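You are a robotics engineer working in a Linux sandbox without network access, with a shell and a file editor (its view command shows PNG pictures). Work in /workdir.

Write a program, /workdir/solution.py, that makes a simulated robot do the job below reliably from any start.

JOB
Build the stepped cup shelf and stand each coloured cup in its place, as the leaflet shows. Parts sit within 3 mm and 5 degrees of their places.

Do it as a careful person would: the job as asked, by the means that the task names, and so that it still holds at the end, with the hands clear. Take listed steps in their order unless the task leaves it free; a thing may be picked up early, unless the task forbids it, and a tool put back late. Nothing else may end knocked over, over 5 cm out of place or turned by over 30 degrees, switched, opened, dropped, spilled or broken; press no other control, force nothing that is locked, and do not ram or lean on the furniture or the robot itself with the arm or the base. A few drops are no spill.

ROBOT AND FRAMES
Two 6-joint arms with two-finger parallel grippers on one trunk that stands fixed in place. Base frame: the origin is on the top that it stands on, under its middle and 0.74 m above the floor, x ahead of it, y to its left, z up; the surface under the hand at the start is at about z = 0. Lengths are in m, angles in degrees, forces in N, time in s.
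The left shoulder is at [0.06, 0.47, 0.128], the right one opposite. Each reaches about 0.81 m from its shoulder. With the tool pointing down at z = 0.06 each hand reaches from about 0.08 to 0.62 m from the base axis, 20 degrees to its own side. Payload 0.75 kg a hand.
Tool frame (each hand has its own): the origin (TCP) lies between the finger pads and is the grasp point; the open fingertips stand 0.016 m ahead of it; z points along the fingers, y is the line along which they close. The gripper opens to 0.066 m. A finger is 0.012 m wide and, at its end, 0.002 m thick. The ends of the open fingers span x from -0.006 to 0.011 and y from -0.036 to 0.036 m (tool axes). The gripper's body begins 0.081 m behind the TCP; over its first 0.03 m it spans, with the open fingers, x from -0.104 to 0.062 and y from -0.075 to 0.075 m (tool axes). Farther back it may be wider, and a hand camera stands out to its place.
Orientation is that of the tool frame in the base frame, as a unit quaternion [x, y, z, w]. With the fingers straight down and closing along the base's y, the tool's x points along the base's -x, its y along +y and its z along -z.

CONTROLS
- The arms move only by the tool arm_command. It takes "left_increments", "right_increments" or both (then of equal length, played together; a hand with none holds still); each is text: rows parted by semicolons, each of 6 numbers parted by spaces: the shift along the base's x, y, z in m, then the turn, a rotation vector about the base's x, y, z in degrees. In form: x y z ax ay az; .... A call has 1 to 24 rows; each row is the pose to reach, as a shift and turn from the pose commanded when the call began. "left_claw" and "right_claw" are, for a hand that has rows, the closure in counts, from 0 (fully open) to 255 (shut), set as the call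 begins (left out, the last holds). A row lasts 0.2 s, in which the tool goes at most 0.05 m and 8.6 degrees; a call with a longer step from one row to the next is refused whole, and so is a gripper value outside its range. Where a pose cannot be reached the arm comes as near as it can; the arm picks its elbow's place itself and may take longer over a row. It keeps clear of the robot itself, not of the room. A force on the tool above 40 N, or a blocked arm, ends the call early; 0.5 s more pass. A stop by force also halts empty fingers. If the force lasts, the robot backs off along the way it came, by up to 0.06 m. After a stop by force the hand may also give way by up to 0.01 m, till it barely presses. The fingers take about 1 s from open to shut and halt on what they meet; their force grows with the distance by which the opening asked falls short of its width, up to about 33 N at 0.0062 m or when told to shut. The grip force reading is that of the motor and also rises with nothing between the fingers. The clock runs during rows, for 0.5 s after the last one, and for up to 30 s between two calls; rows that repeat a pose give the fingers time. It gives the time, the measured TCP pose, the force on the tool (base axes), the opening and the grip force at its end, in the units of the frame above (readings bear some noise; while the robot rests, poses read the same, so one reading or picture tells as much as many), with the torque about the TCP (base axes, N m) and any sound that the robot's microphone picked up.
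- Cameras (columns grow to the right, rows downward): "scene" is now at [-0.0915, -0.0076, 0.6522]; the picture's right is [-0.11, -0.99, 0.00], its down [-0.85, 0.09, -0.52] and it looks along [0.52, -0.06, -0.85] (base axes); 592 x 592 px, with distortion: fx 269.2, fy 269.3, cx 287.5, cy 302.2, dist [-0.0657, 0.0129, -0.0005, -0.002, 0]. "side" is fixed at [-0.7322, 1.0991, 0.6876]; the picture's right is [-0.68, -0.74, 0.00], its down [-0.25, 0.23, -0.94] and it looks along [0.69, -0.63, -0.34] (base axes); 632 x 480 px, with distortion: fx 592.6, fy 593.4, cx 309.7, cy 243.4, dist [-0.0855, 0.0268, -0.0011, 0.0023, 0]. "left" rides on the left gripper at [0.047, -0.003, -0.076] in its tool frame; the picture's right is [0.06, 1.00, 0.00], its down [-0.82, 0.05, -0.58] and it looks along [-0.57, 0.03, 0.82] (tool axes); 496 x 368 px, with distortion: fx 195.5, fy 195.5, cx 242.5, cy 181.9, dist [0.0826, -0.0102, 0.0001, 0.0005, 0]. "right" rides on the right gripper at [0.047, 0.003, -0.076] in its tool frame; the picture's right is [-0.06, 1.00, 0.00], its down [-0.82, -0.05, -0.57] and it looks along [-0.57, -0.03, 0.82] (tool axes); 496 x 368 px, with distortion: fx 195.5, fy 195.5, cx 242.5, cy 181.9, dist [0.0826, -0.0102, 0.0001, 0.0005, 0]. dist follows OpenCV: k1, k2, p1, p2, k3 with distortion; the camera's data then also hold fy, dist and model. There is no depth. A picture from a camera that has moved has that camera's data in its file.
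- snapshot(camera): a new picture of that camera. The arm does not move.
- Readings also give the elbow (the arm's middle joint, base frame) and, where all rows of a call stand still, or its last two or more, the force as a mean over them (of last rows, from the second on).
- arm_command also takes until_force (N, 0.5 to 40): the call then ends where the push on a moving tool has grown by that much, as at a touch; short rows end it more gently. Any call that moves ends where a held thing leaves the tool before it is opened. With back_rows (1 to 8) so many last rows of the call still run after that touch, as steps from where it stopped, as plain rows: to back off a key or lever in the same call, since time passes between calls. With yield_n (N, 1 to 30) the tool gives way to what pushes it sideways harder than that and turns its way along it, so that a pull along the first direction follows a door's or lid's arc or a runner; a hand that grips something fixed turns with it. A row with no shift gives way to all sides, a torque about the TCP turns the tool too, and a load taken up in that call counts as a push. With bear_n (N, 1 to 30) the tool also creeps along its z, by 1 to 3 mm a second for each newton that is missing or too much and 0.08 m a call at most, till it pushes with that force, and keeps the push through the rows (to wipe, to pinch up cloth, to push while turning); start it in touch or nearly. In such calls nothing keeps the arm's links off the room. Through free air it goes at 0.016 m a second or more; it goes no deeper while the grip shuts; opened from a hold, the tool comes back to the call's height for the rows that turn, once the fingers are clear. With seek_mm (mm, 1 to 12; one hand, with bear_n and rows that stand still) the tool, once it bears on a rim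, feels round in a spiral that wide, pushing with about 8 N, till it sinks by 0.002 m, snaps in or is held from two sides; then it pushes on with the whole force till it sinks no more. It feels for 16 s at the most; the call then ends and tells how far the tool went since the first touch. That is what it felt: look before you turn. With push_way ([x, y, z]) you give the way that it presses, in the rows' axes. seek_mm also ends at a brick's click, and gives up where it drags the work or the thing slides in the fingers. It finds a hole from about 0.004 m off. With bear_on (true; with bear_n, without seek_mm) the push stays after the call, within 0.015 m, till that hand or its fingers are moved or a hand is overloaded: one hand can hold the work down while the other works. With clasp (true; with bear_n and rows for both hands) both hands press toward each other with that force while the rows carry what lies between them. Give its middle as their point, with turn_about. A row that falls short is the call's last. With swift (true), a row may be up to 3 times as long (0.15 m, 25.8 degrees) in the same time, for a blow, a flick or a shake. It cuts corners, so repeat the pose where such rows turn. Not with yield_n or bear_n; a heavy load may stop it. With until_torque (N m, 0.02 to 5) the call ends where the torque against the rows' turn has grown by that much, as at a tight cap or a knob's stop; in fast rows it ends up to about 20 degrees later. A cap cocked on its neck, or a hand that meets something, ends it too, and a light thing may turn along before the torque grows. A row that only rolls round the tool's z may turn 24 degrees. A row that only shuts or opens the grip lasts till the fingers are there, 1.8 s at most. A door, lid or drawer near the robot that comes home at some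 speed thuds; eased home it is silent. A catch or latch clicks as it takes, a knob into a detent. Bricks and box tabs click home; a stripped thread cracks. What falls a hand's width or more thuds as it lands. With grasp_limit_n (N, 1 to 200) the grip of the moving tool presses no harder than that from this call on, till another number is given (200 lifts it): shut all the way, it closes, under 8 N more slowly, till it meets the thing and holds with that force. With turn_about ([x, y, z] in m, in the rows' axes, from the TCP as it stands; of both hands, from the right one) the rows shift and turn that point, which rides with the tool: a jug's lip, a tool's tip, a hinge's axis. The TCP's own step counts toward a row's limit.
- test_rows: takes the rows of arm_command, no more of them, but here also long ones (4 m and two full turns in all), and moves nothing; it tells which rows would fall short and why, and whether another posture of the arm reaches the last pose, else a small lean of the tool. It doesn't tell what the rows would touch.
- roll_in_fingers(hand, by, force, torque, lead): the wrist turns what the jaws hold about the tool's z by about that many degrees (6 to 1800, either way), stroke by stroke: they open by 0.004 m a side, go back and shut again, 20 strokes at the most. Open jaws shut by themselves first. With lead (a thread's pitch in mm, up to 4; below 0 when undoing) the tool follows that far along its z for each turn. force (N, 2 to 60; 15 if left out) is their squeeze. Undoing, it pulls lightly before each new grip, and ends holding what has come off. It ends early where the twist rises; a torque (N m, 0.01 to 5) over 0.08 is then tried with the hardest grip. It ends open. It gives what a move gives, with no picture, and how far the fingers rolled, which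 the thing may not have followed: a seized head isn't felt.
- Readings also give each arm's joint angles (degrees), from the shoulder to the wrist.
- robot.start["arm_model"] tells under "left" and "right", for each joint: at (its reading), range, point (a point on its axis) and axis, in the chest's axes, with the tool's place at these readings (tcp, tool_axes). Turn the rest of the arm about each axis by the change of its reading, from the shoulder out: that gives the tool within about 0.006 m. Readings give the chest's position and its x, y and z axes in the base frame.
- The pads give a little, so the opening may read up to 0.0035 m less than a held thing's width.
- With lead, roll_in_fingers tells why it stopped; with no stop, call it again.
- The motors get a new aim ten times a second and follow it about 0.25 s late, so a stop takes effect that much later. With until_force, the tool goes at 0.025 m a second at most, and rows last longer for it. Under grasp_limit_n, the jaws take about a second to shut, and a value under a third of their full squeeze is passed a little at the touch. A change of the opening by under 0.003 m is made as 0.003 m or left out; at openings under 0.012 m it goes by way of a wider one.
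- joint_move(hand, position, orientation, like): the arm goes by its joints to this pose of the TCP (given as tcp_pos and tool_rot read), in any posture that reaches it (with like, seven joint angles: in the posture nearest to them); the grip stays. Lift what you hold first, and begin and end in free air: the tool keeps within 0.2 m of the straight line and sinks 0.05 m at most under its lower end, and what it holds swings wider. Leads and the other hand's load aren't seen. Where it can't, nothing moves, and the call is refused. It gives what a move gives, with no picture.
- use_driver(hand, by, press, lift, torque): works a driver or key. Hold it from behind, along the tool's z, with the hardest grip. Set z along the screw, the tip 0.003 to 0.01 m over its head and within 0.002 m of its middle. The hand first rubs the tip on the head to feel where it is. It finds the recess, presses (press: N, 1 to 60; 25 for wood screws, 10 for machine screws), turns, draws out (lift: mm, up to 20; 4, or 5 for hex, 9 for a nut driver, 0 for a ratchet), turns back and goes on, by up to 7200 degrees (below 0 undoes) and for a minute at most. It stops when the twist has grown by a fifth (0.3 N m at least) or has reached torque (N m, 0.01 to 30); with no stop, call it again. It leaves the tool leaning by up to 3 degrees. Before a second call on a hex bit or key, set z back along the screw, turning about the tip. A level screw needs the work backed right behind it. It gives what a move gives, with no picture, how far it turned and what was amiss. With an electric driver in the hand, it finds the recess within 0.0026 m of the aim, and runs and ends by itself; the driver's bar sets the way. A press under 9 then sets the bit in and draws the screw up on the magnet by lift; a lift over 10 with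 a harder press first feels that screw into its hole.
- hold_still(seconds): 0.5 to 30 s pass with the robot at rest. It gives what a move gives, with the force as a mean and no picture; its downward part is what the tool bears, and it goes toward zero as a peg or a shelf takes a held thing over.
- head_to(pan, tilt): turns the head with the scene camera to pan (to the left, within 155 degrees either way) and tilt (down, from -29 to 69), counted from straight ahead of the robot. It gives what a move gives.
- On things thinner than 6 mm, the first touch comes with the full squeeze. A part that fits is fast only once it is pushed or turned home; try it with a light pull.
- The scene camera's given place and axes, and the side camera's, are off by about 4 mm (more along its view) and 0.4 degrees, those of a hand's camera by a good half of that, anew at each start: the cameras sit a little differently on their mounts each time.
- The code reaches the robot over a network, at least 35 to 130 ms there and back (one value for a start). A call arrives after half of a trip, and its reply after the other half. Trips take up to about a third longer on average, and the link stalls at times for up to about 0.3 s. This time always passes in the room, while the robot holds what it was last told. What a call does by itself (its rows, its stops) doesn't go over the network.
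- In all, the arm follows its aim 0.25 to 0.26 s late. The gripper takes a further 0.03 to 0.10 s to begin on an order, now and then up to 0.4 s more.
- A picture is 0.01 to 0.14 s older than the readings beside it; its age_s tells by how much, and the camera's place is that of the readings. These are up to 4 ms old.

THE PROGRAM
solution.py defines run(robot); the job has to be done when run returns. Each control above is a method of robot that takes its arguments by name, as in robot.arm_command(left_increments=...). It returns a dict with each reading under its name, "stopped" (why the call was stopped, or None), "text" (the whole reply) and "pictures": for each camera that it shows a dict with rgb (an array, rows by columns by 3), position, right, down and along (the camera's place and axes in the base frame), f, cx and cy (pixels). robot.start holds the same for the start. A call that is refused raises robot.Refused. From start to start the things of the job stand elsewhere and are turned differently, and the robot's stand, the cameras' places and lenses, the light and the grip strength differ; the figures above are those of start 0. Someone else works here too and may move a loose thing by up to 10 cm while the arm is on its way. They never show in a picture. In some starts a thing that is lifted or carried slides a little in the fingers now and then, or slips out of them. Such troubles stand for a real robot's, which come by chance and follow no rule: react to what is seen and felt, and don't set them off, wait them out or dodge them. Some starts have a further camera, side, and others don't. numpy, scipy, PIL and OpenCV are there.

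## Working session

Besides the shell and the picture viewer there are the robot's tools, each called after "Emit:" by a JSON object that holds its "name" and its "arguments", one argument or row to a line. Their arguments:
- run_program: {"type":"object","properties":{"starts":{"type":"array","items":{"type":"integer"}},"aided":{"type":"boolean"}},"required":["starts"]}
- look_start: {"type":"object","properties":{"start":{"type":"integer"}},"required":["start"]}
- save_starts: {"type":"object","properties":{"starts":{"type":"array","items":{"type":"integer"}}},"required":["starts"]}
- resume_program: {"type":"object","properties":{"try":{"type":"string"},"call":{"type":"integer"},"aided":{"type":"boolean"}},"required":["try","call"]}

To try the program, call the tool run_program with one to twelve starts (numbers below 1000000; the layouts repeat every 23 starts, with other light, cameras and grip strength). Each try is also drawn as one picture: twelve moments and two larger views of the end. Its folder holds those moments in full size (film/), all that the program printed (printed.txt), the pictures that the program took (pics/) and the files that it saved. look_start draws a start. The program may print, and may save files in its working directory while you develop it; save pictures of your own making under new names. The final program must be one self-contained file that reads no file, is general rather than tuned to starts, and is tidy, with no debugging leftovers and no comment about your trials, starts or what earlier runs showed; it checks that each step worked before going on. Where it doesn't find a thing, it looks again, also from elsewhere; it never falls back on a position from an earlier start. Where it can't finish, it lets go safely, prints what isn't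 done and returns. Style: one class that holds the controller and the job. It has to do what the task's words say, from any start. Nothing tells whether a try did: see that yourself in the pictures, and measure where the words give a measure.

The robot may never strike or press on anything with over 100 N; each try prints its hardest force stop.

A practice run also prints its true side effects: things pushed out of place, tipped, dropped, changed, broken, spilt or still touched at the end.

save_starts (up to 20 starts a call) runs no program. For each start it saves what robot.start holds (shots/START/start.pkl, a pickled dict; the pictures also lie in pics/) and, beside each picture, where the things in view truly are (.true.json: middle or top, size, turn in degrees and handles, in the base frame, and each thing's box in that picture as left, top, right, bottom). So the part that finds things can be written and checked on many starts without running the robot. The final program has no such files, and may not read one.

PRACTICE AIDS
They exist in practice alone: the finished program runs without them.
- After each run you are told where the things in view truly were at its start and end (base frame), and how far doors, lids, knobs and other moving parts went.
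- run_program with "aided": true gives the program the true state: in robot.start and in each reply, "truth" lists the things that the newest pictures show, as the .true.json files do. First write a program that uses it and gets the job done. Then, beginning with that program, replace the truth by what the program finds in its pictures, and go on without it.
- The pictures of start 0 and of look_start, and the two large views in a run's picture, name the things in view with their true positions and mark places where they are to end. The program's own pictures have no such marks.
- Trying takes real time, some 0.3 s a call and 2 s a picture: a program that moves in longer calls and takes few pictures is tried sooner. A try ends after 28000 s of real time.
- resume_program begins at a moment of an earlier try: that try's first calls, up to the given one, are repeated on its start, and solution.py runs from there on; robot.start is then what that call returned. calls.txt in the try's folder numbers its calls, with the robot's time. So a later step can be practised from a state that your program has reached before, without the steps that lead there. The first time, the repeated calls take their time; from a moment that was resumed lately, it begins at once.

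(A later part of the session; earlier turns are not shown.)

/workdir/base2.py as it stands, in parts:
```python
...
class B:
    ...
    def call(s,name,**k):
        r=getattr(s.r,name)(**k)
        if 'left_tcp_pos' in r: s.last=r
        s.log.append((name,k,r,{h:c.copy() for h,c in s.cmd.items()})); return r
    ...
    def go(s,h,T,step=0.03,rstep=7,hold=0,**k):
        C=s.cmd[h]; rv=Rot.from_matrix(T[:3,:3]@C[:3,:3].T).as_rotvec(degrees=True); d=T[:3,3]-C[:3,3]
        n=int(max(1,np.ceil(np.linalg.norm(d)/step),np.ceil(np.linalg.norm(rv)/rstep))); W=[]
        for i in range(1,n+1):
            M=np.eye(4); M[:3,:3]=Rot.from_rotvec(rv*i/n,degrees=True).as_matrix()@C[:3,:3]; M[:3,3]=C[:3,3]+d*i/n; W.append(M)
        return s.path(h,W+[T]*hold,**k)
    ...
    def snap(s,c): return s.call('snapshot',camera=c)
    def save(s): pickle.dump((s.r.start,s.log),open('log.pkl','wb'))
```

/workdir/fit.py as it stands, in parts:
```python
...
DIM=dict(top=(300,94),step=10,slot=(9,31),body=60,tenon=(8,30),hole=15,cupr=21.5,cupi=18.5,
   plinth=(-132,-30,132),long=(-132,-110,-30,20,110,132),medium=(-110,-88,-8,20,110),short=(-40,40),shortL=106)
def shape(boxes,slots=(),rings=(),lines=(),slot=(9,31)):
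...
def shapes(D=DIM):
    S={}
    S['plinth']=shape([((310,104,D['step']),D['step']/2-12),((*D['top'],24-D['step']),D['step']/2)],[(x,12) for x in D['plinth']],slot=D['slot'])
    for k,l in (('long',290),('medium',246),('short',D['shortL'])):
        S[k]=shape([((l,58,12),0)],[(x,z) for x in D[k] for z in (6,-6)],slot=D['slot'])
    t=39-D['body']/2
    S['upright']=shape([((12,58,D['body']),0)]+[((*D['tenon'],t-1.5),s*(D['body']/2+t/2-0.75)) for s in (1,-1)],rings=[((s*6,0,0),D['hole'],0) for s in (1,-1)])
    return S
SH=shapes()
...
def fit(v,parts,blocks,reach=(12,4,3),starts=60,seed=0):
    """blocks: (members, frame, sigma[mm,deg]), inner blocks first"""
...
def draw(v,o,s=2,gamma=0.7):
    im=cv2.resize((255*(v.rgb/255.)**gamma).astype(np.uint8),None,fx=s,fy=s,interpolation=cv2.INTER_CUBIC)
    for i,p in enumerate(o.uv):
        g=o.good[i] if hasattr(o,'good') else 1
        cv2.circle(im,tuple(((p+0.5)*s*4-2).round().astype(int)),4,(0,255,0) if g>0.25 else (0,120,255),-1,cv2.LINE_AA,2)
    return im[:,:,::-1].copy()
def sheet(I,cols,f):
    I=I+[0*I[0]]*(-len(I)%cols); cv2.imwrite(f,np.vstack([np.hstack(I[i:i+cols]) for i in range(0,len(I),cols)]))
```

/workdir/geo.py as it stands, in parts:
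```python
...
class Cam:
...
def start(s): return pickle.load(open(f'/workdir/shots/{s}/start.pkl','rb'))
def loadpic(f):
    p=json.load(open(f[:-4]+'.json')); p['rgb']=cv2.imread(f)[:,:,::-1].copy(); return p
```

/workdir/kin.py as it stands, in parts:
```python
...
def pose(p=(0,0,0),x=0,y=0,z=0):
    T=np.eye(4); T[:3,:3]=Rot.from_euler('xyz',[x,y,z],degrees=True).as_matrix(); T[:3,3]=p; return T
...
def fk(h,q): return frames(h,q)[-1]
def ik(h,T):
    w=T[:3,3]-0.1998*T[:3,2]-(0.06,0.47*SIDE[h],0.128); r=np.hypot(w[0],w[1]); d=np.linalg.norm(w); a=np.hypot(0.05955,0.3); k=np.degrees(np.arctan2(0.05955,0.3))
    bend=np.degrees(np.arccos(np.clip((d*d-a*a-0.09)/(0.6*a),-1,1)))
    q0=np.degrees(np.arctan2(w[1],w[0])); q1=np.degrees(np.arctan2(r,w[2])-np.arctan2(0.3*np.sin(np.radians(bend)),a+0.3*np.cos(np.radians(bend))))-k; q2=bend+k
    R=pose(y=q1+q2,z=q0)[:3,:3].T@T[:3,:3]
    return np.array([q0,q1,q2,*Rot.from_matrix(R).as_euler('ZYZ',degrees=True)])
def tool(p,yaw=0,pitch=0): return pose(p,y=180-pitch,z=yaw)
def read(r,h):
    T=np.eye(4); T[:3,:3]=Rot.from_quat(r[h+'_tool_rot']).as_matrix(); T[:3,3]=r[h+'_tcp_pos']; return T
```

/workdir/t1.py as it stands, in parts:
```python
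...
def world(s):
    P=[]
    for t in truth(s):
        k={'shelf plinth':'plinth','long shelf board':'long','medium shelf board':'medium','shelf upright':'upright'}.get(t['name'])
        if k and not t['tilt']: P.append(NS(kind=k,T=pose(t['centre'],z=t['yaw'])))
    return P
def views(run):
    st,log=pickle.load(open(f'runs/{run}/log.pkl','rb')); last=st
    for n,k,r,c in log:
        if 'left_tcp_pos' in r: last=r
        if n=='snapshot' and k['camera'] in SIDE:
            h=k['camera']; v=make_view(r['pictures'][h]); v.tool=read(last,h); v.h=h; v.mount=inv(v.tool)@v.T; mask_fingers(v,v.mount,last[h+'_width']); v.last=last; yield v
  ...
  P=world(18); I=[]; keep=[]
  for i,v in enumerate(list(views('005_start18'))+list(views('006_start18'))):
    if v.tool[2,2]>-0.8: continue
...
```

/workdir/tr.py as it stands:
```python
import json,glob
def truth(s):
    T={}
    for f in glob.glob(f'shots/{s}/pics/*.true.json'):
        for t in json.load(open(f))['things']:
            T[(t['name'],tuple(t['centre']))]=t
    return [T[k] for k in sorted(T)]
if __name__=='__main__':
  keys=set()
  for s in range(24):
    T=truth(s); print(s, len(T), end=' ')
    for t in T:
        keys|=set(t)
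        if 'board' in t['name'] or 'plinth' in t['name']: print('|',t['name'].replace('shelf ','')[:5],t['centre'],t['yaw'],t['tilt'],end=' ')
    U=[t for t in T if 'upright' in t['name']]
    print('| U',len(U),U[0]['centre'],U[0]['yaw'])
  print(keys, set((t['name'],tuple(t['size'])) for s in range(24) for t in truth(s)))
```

View /workdir/v/a.png

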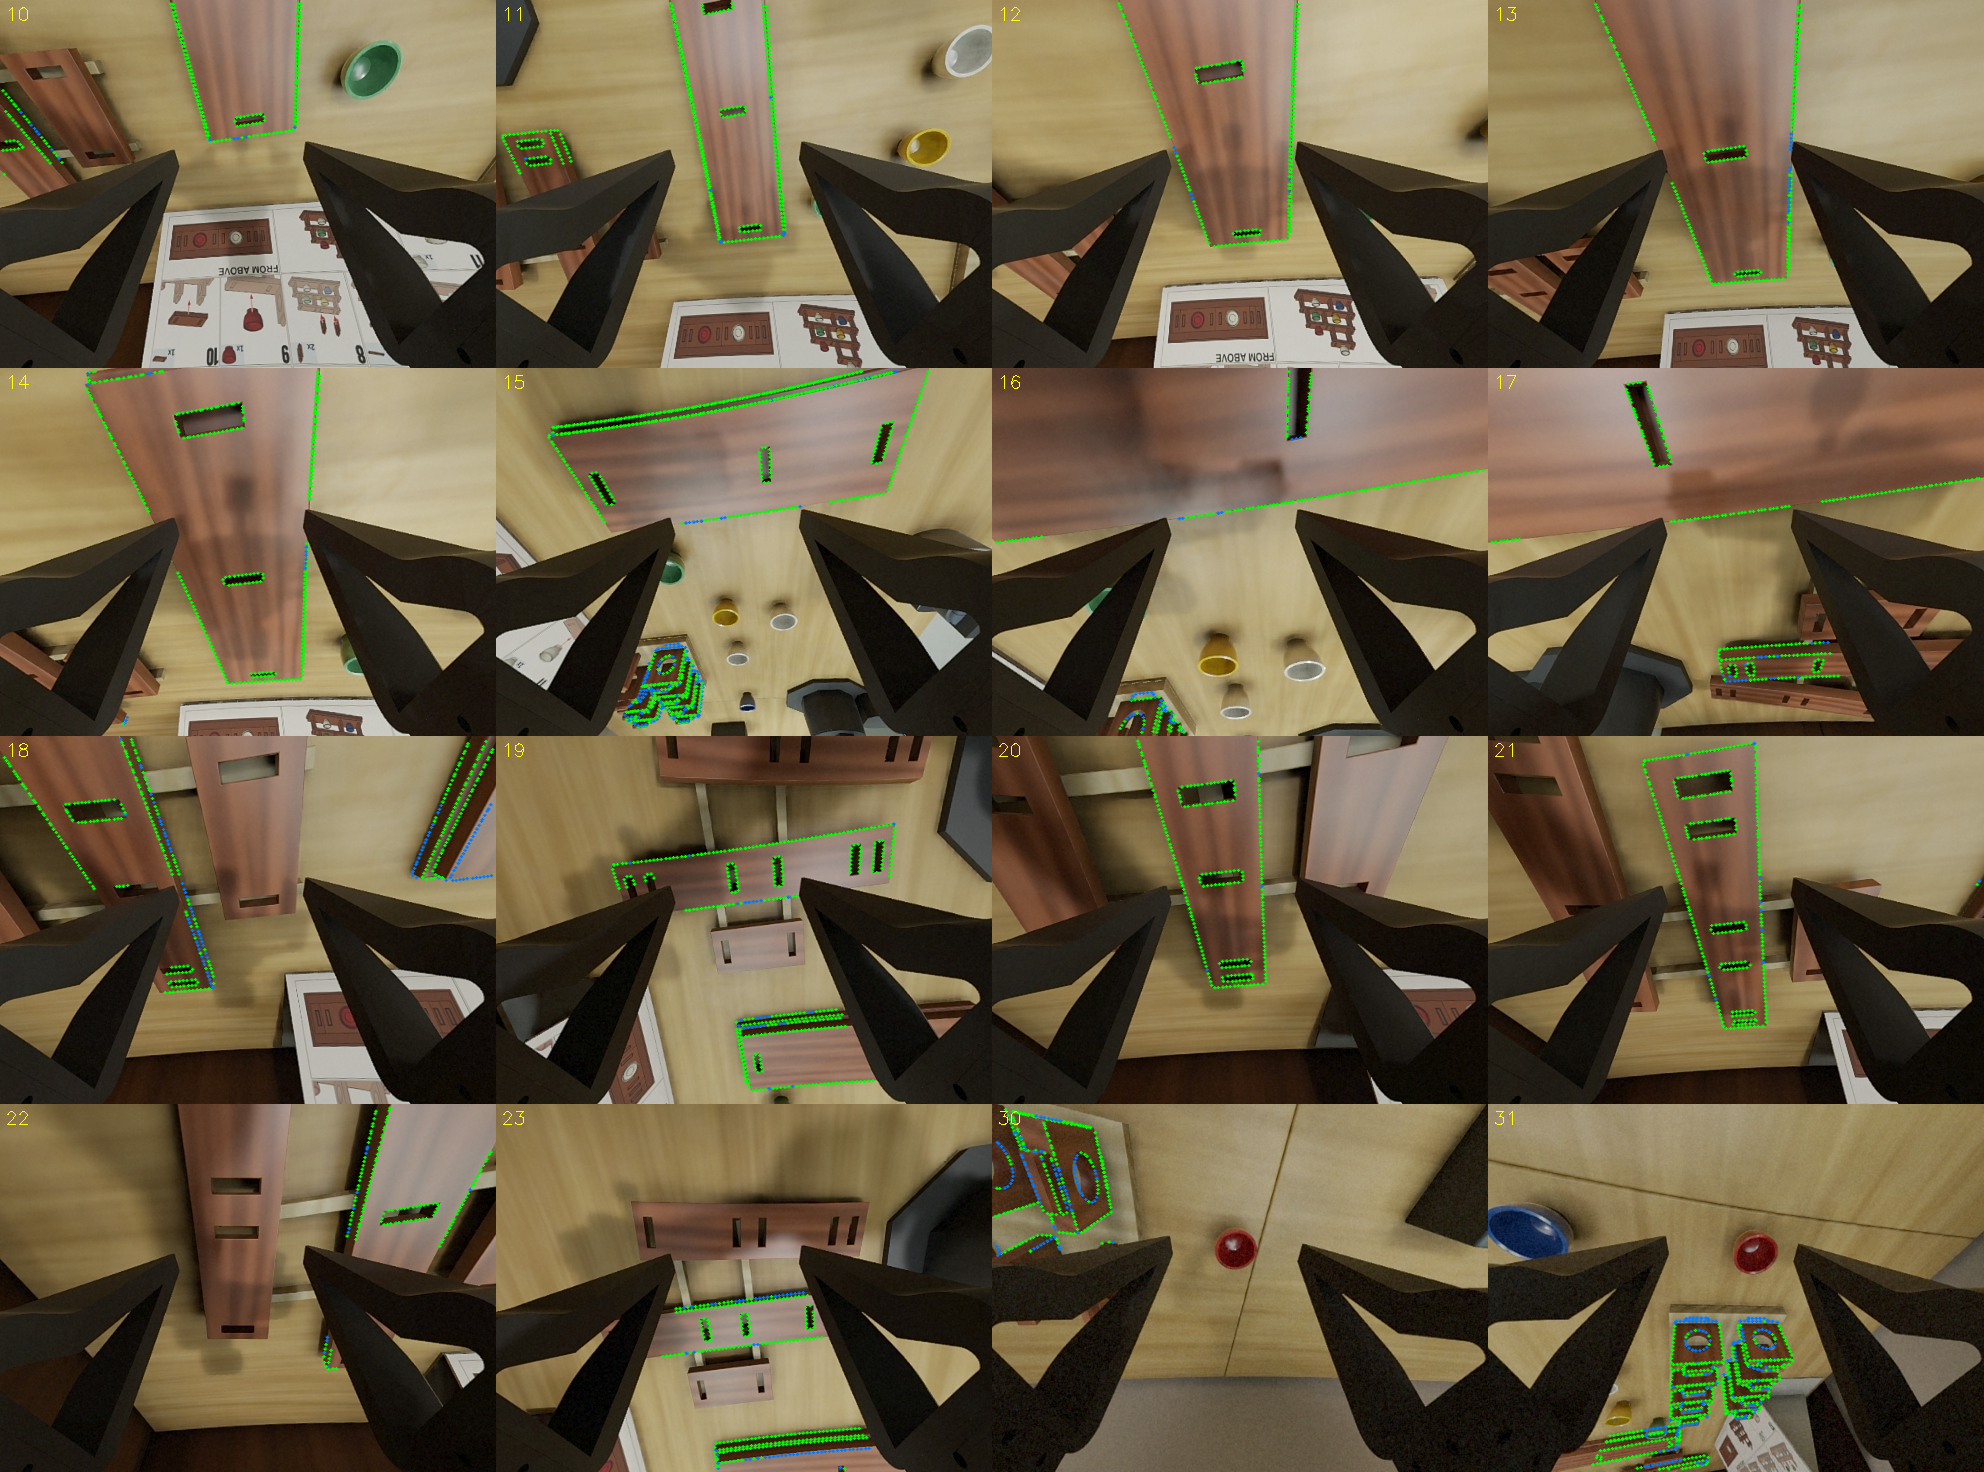

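```bash
cd /workdir; cat > t2.py <<'E'
from t1 import *
import fit as F, copy
items=[]
def add(run,s,sel,kinds):
    P=world(s)
    if s==18: P+=[NS(kind='medium',T=pose((0.314,-0.518,0.017),x=4,z=-6)),NS(kind='short',T=pose((0.367,-0.322,0.018),z=2))]
    for i,v in enumerate(views(run)):
        if i not in sel: continue
        f=fit(v,P,[([p],p.T,[8,8,2,3,1,2]) for p in P if p.kind in('medium','short')]+[(P,v.tool@pose((0,0,-0.1)),[6,6,6,3,3,3])],reach=(40,10,4,3),starts=150)
        for k in kinds:
            Q=[NS(kind=p.kind,T=T) for p,T in zip(P,f.poses) if p.kind==k]
            if sum(c for c,p in zip(f.count,P) if p.kind==k)>100: items.append((v,k,Q))
add('005_start18',18,range(10,24),['plinth','long','medium','short'])
add('004_start0',0,range(4,9),['upright'])
add('005_start18',18,[33],['upright'])
def run(kind):
    out=[]
    for v,k,Q in items:
        if k!=kind: continue
        f=fit(v,Q,[([p],p.T,[.3,.3,.1,.3,.3,.5]) for p in Q if k=='upright']+[(Q,Q[0].T,[3,3,3,2,2,2])],reach=(4,3),starts=1); out.append((v,f))
    return out
for k in ('plinth','long','medium','short','upright'):
    for (v,f),it in zip(run(k),[i for i in items if i[1]==k]):
        for p,T in zip(it[2],f.poses): p.T=T
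D=copy.deepcopy(DIM)
def put(D,key,i,val):
    if i is None: D[key]=val
    else: a=list(D[key]); a[i]=val; D[key]=tuple(a)
def get(D,key,i): return D[key] if i is None else D[key][i]
def scan(kind,key,i,offs):
    v0=get(D,key,i); S=[]
    for o in offs:
        put(D,key,i,v0+o); F.SH.update(shapes(D)); R=run(kind); S.append(sum((f.o.good*f.o.w).sum() for v,f in R)/sum(f.o.w.sum() for v,f in R))
    S=np.array(S); best=v0+offs[S.argmax()]; put(D,key,i,best); F.SH.update(shapes(D)); print(kind,key,i,v0,'->',best,((S-S.max())*1000).round(),S.max().round(3),flush=True)
o1=np.arange(-1.5,1.6,0.5); o2=np.arange(-4,4.1,1)
for a in [('plinth','top',0,o2),('plinth','top',1,o2),('plinth','step',None,o2),('plinth','slot',0,o1*.4),('plinth','slot',1,o1*.4),('long','slot',0,o1*.4),('long','slot',1,o1*.4),
          *[('plinth','plinth',i,o1) for i in range(3)],*[('long','long',i,o1) for i in range(6)],*[('medium','medium',i,o1) for i in range(5)],('short','shortL',None,o1),('short','short',0,o1),
          ('upright','body',None,o2),('upright','hole',None,o2/2),('upright','tenon',0,o1),('upright','tenon',1,o1)]: scan(*a)
sheet([draw(v,f.o,2) for v,f in run('upright')[1:5]],2,'v/a.png')
E
time python3 t2.py
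```

```text
plinth top 0 300 -> 300.0 [-18. -16.  -5.  -6.   0.  -7. -12. -21. -28.] 0.688
plinth top 1 94 -> 95.0 [-114.  -86.  -28.  -10.   -5.    0.   -1.   -8.  -41.] 0.693
plinth step None 10 -> 6.0 [  0. -19. -11. -13.  -4.  -2. -14. -26. -20.] 0.697
plinth slot 0 9 -> 9.0 [-13.  -6.  -2.   0.  -0.  -5. -13.] 0.697
plinth slot 1 31 -> 31.4 [-3. -4. -2. -0. -0.  0. -1.] 0.697
long slot 0 9.0 -> 8.8 [-14.  -5.   0.  -1.  -7. -18. -27.] 0.687
long slot 1 31.4 -> 31.0 [ -2.   0.  -1.  -2.  -5.  -8. -11.] 0.689
plinth plinth 0 -132 -> -132.0 [-19. -13.  -3.   0.  -3. -18. -27.] 0.696
plinth plinth 1 -30 -> -30.0 [-23.  -4.  -1.   0.  -1.  -6. -11.] 0.696
plinth plinth 2 132 -> 132.0 [-12.  -6.  -2.   0.  -1.  -1.  -7.] 0.696
long long 0 -132 -> -132.0 [-18. -19. -11.   0.  -9. -20. -25.] 0.689
long long 1 -110 -> -110.0 [-26. -17.  -7.   0.  -5. -17. -24.] 0.689
long long 2 -30 -> -30.0 [-24. -14.  -7.   0.  -5. -16. -37.] 0.689
long long 3 20 -> 20.0 [-23. -11.  -4.   0.  -3.  -9. -19.] 0.689
long long 4 110 -> 110.5 [-11.  -6.  -2.  -1.   0.  -3.  -7.] 0.69
long long 5 132 -> 132.5 [-12.  -8.  -4.  -1.   0.  -2.  -6.] 0.691
medium medium 0 -110 -> -110.5 [-15.  -8.   0.  -0.  -9. -14. -20.] 0.658
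medium medium 1 -88 -> -88.0 [-30. -11.  -1.   0.  -7. -15. -36.] 0.658
medium medium 2 -8 -> -8.0 [-31. -18.  -6.   0.  -3. -18. -37.] 0.658
medium medium 3 20 -> 20.0 [-33. -17.  -6.   0.  -7. -14. -26.] 0.658
medium medium 4 110 -> 110.0 [-19. -11.  -2.   0.  -2.  -8. -14.] 0.658
short shortL None 106 -> 107.5 [-40. -34. -33. -27. -19.  -6.   0.] 0.57
short short 0 -40 -> -39.5 [-18. -14. -13.  -2.   0.  -2.  -4.] 0.573
upright body None 60 -> 56.0 [  0.  -1.  -5. -14. -29. -43. -62. -66. -86.] 0.531
upright hole None 15 -> 16.5 [-41. -38. -34. -26. -17.  -6.  -0.   0.  -6.] 0.548
upright tenon 0 8 -> 8.0 [-24. -11.  -1.   0.  -0. -10. -16.] 0.548
upright tenon 1 30 -> 30.0 [ -8.  -7.  -0.   0.  -1.  -6. -10.] 0.548
real	0m33.650s
user	0m48.547s
sys	0m0.447s
```

View /workdir/v/a.png

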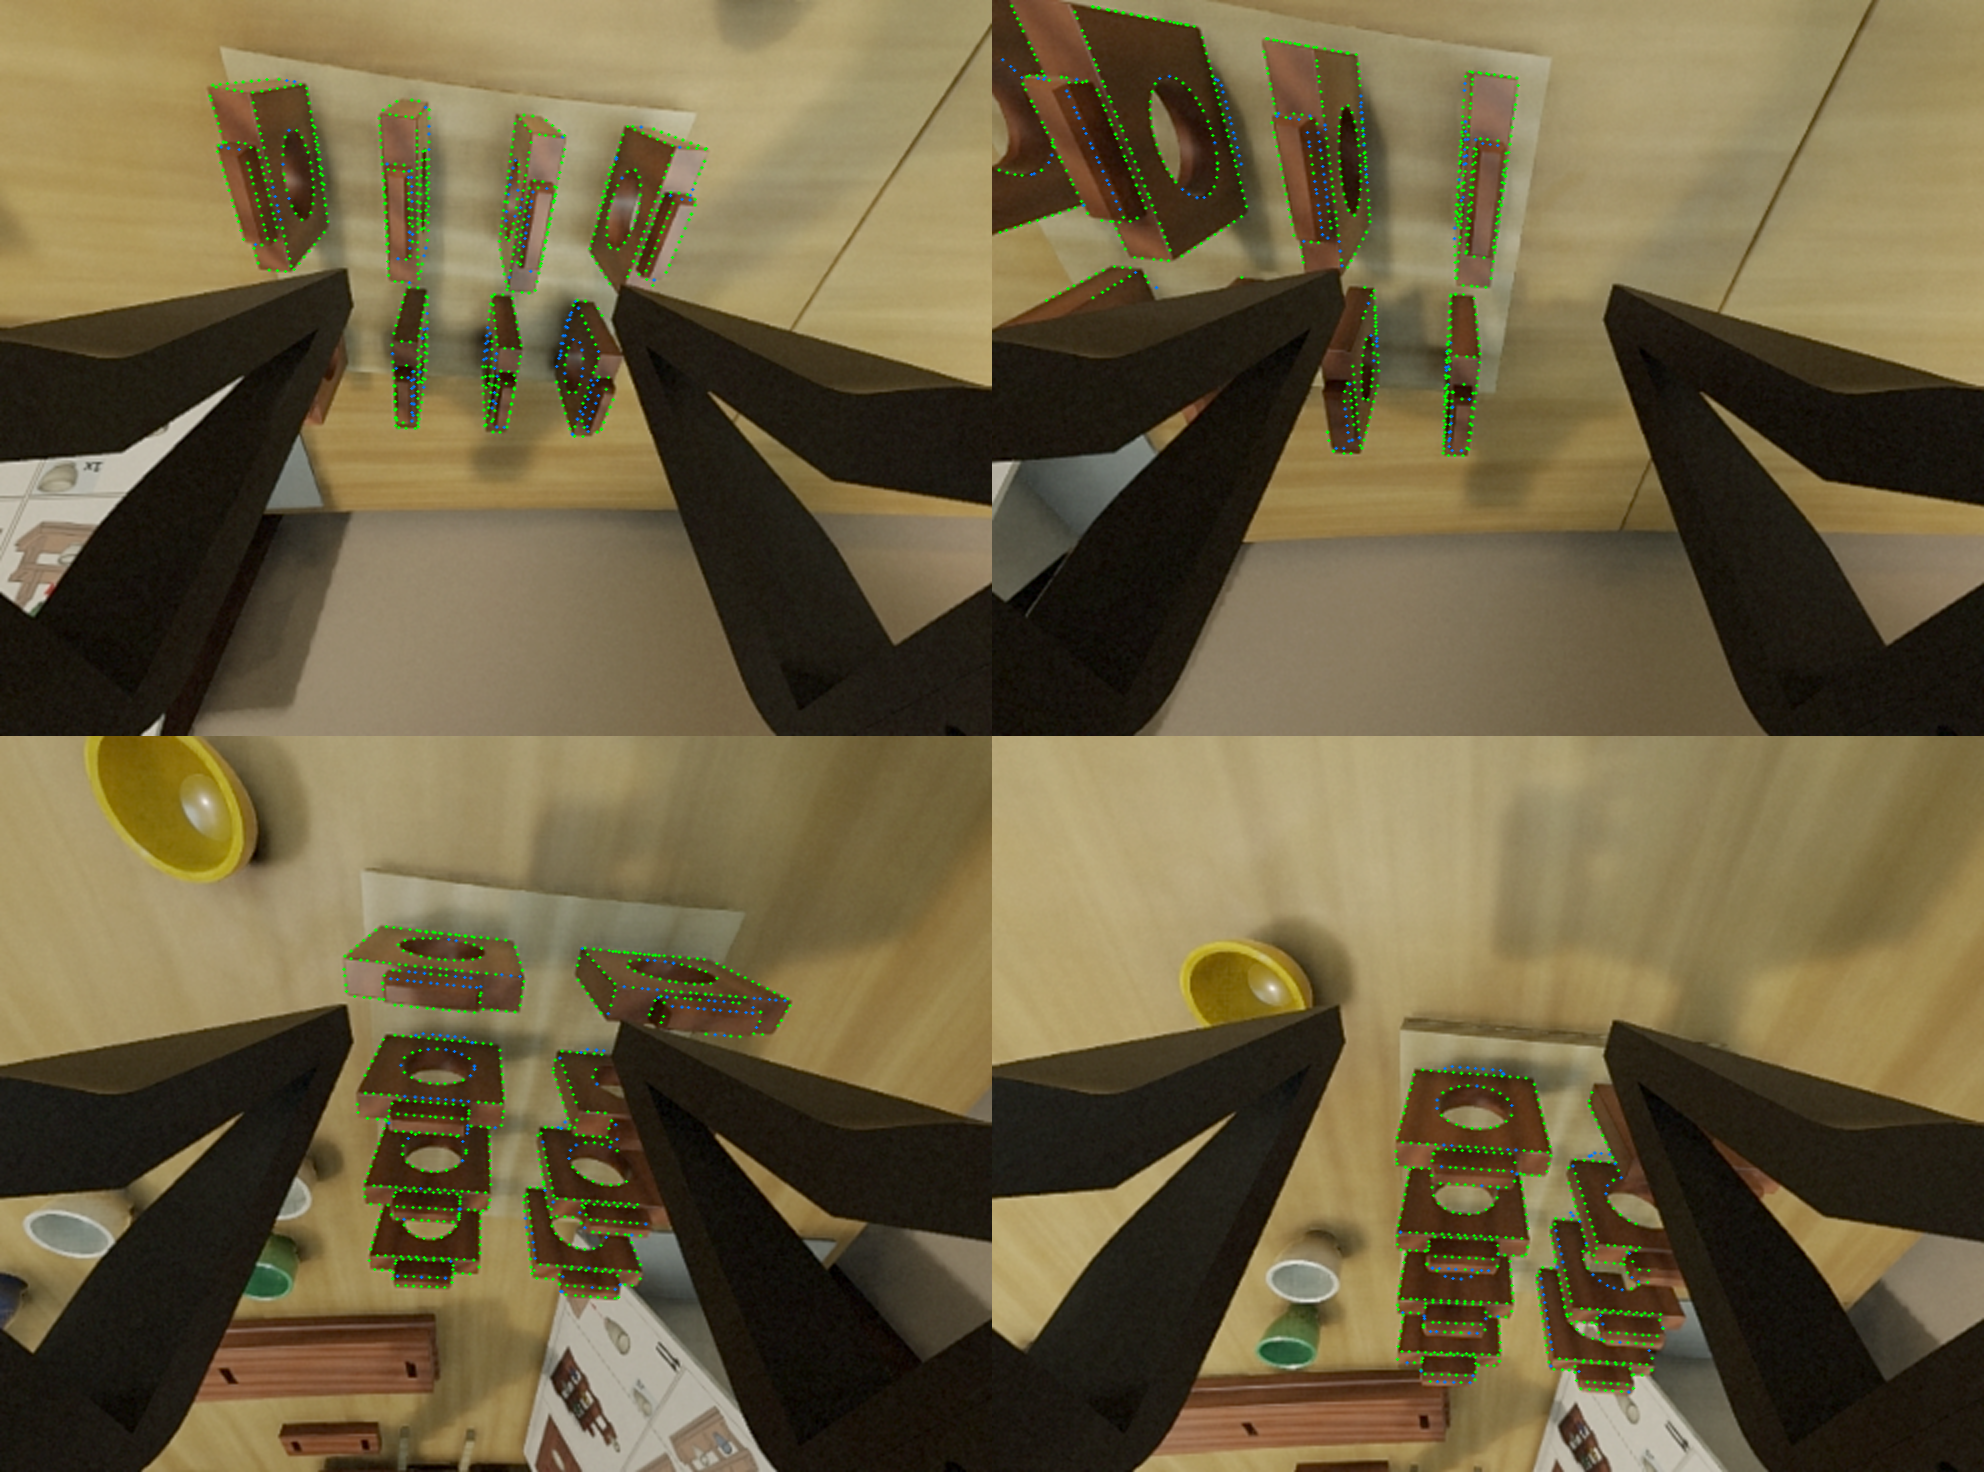

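```bash
cd /workdir; sed -i "s/^DIM=.*/DIM=dict(top=(300,94),step=10,slot=(9,31),body=56,tenon=(8,30),hole=16.5,cupr=21.5,cupi=18.5,/; s/shortL=106/shortL=108/" fit.py
python3 - <<'E'
import re
s=open('t2.py').read()
s=s[:s.index("for a in [('plinth','top'")]+"""for a in [('plinth','step',None,np.arange(-6,6,1.)),('plinth','top',0,o2),('plinth','top',1,o2),('short','shortL',None,o2),('short','short',0,o1),('short','short',1,o1),('upright','body',None,o1*2),('upright','hole',None,o1)]: scan(*a)
R=run('plinth'); I=[]
for v,f in R:
    I.append(draw(v,f.o,4,0.5))
print(len(I))
k=[i for i in range(len(I))]
cv2.imwrite('v/a.png',np.hstack([I[7][100:700,1500:1984],I[5][60:660,100:800],I[4][0:600,300:800]]))
"""
exec(s)
E
```

```text
plinth step None 10 -> 10.0 [-32. -31. -26. -28. -40. -23.   0.  -2.  -7. -39. -54. -55.] 0.687
plinth top 0 300 -> 298.0 [-20. -11.   0.  -6.  -1.  -8. -13. -22. -20.] 0.689
plinth top 1 94 -> 94.0 [-117.  -72.  -27.   -8.    0.   -5.  -14.  -14.  -48.] 0.689
short shortL None 108 -> 111.0 [-64. -58. -47. -28. -17.  -2.  -1.   0. -10.] 0.596
short short 0 -40 -> -40.5 [-13.  -3.   0.  -3. -12. -26. -34.] 0.599
short short 1 40 -> 40.0 [-32. -19. -10.   0.  -1.  -3.  -6.] 0.599
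upright body None 56 -> 57.0 [-45. -25. -12.  -2.   0.  -2. -12.] 0.549
upright hole None 16.5 -> 16.5 [-18.  -9.  -2.   0.  -4. -11. -21.] 0.549
11
```

View /workdir/v/a.png

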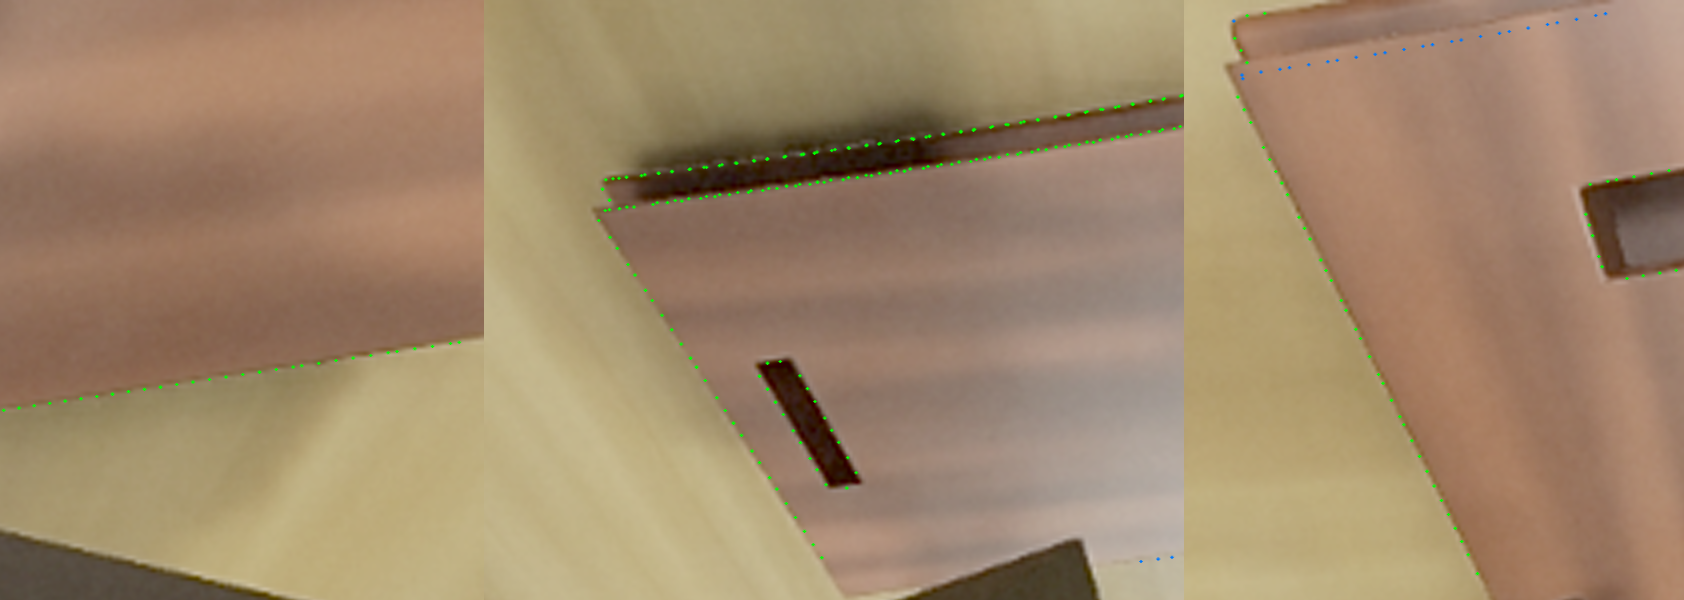

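```bash
cd /workdir; sed -i "s/shortL=108/shortL=110/" fit.py; cat > leaf.py <<'E'
from geo import *
def und(n,x0,y0,w,h,s=6):
    c=Cam(loadpic(f'runs/005_start18/pics/{n}.png'))
    u,v=np.meshgrid(x0+np.arange(w*s)/s,y0+np.arange(h*s)/s)
    P=np.c_[-(u.ravel()-248)/195.5,-(v.ravel()-184)/195.5,np.ones(u.size)]
    uv=cv2.projectPoints(P,np.zeros(3),np.zeros(3),c.K,c.d)[0].astype(np.float32).reshape(*u.shape,2)
    return cv2.remap((255*(c.rgb/255.)**0.6).astype(np.uint8),uv[...,0],uv[...,1],cv2.INTER_CUBIC)
A=und('025_right',200,170,190,160,5); B=und('021_right',140,205,300,130,4)
if __name__=='__main__':
    cv2.imwrite('v/a.png',A[:,:,::-1]); cv2.imwrite('v/b.png',B[:,:,::-1])
E
python3 leaf.py
```

```text
(no output)
```

View /workdir/v/a.png

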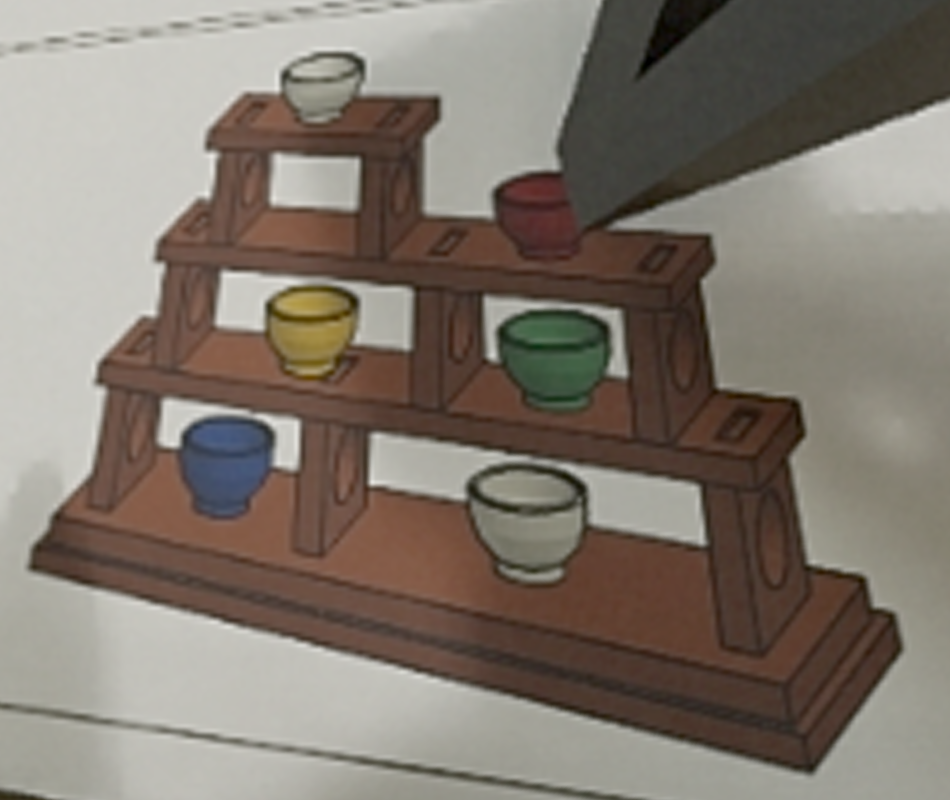

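View /workdir/v/b.png

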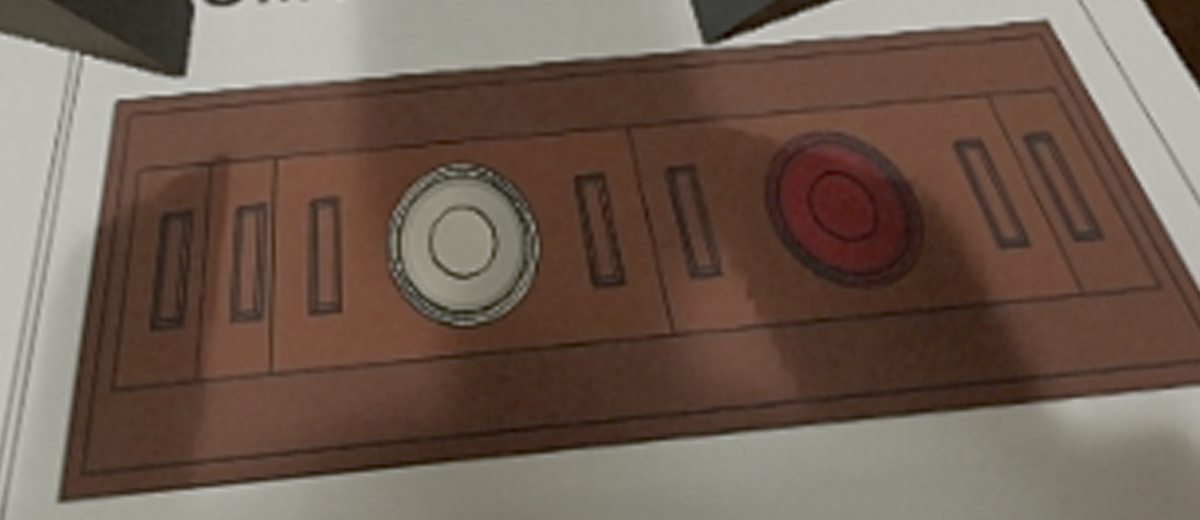

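```bash
cd /workdir; cat > leaf2.py <<'E'
from leaf import *
from scipy.optimize import minimize, least_squares
from scipy.ndimage import map_coordinates, gaussian_filter
# top view
src=np.array([(117,101),(1047,20),(59,500),(139,169),(1055,90),(1160,287),(115,387),(276,158),(629,126),(674,332),(271,372)],float)
dst=np.array([(-155,52),(155,52),(-155,-52),(-145,29),(145,29),(145,-29),(-145,-29),(-103,29),(7,29),(7,-29),(-103,-29)],float)
H,_=cv2.findHomography(src,dst); f=lambda p:cv2.perspectiveTransform(np.array(p,float).reshape(-1,1,2),H).reshape(-1,2)
print('res',(f(src)-dst).round(1).tolist())
def ridge(im,s): g=np.log(im.astype(float).mean(2)+10); return gaussian_filter(g,s)-gaussian_filter(g,3*s)
g=ridge(B,2); Hi=np.linalg.inv(H); a=np.linspace(0,2*np.pi,200)
for c in (-48,65):
  for r in (9.5,21):
    def cost(x):
        p=cv2.perspectiveTransform(np.c_[x[0]+x[2]*np.cos(a),x[1]+x[2]*np.sin(a)].reshape(-1,1,2),Hi).reshape(-1,2); return map_coordinates(g,p.T[::-1],order=1).mean()
    print('top view',minimize(cost,[c,0,r],method='Nelder-Mead',options=dict(initial_simplex=np.array([c,0,r])+np.r_[np.zeros((1,3)),np.eye(3)*.5])).x)
# oblique view
z1,z2,z3=24+68,24+136,24+204
pts=[((-155,-52,0),(29,569)),((155,-52,0),(811,771)),((155,52,0),(902,649)),((150,-47,24),(783,685)),((150,47,24),(862,577)),((-150,-47,24),(54,517)),
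((-145,-29,z1),(100,363)),((145,-29,z1),(756,459)),((145,29,z1),(796,400)),((145,-29,z1-12),(758,488)),((-123,-29,z2),(160,244)),((123,-29,z2),(668,286)),((123,29,z2),(707,236)),
((-103,-29,z3),(209,132)),((7,-29,z3),(407,139)),((7,29,z3),(438,99)),((-103,29,z3),(247,94)),((138,-29,24),(765,654)),((126,-29,24),(722,647)),((-24,-29,24),(322,556)),((-36,-29,24),(294,551))]
X=np.array([p[0] for p in pts],float); U=np.array([p[1] for p in pts],float)
def pr(P,X): h=np.c_[X,np.ones(len(X))]@np.r_[P,1].reshape(3,4).T; return h[:,:2]/h[:,2:]
M=[];b=[]
for x,u in zip(X,U): M+=[[*x,1,0,0,0,0,*(-u[0]*x)],[0,0,0,0,*x,1,*(-u[1]*x)]]; b+=list(u)
P=np.linalg.lstsq(np.array(M),np.array(b),rcond=None)[0]; print('res px',np.abs(pr(P,X)-U).mean(),(pr(P,X)-U).round().tolist())
g=ridge(A,2.5); im=A.copy()
for n,x,z in (('blue',-81,24),('white',51,24),('yellow',-45,z1),('green',65,z1),('top',-48,z3)):
    def ring(p): return pr(P,np.c_[p[0]+p[2]*np.cos(a),p[1]+p[2]*np.sin(a),0*a+z+30.5])
    def cost(p): return map_coordinates(g,ring(p).T[::-1],order=1).mean()
    R=min((minimize(cost,[x+dx,dy,20.5],method='Nelder-Mead',options=dict(initial_simplex=np.array([x+dx,dy,20.5])+np.r_[np.zeros((1,3)),np.eye(3)])) for dx in (-3,0,3) for dy in (-5,0,5)),key=lambda r:r.fun)
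    print(n,x,R.x)
E
python3 leaf2.py
```

```text
res [[0.1, -0.2], [-0.1, 0.4], [-0.3, -0.3], [-0.2, 0.1], [0.1, -0.4], [-0.1, -0.3], [0.4, 0.2], [-0.2, -0.2], [0.2, 0.1], [0.0, 0.3], [-0.0, 0.2]]
top view [-48.2834  -0.1965   9.4985]
top view [-48.1912  -0.0231  22.7195]
top view [64.9132 -0.1167  9.5524]
top view [64.871  -0.2465 21.7213]
res px 1.4496849794022961 [[1.0, 4.0], [0.0, 4.0], [-2.0, 1.0], [2.0, -3.0], [1.0, -1.0], [-1.0, -2.0], [1.0, -2.0], [-3.0, -1.0], [1.0, 0.0], [-0.0, 2.0], [0.0, -3.0], [1.0, -0.0], [2.0, 0.0], [1.0, 1.0], [-2.0, 1.0], [2.0, -0.0], [-3.0, 1.0], [-4.0, -1.0], [1.0, -2.0], [-1.0, 1.0], [0.0, -0.0]]
blue -81 [-80.1042  -2.9623  19.9215]
white 51 [51.5855 -2.3822 20.4091]
yellow -45 [-45.2105  -1.3702  20.012 ]
green 65 [65.4762 -1.8815 20.1355]
top -48 [-49.8956   2.0721  20.5014]
```

```bash
cd /workdir
cat kin.py base2.py > solution.py; cat >> solution.py <<'E'
def run(robot):
    b=B(robot); rng=np.random.default_rng(1)
    P=np.array([t['centre'] for t in robot.start['truth'] if 'plinth' in t['name']][0])
    U=np.mean([t['centre'] for t in robot.start['truth'] if 'upright' in t['name']],0)
    b.go('left',tool([0.3,0.5,0.28]))
    for h,s in (('right',-1),('left',1)):
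        b.go(h,tool([0.3,0.3*s,0.25],-45*s))
        T=tool([P[0],0.07*s+P[1]*0.5,0.15],-80*s); b.go(h,T); q0=ik(h,T)
        for j in range(6):
            for d in (1,-1):
                q=q0.copy(); q[j]+=d*(3 if j<3 else 6); b.go(h,fk(h,q)); b.go(h,T,step=0.01,rstep=2); b.snap(h)
        n=0
        while n<16:
            yaw=-s*rng.uniform(-20,130); pitch=rng.uniform(-25,35); aim=(P if n<11 or s<0 else U)+[rng.uniform(-.05,.05),0,0]
            T=tool([0,0,0],yaw,pitch); d=T[:3,:3]@[-0.33,0,0.94]; T[:3,3]=aim-d*rng.uniform(0.1,0.3)
            q=ik(h,T)
            if T[2,3]<(0.13 if s<0 else 0.16) or q[2]<42 or T[0,3]<0.17 or T[0,3]>0.4 or np.abs(q[3])>80 or abs(q[5])>160: continue
            b.go(h,T); b.snap(h); n+=1
        b.go(h,tool([0.3,0.3*s,0.28],-45*s)); b.go(h,tool([0.3,0.5*s,0.3]))
    b.call('head_to',pan=-8,tilt=55); b.snap('scene')
    b.save()
E
```

```text
(no output)
```

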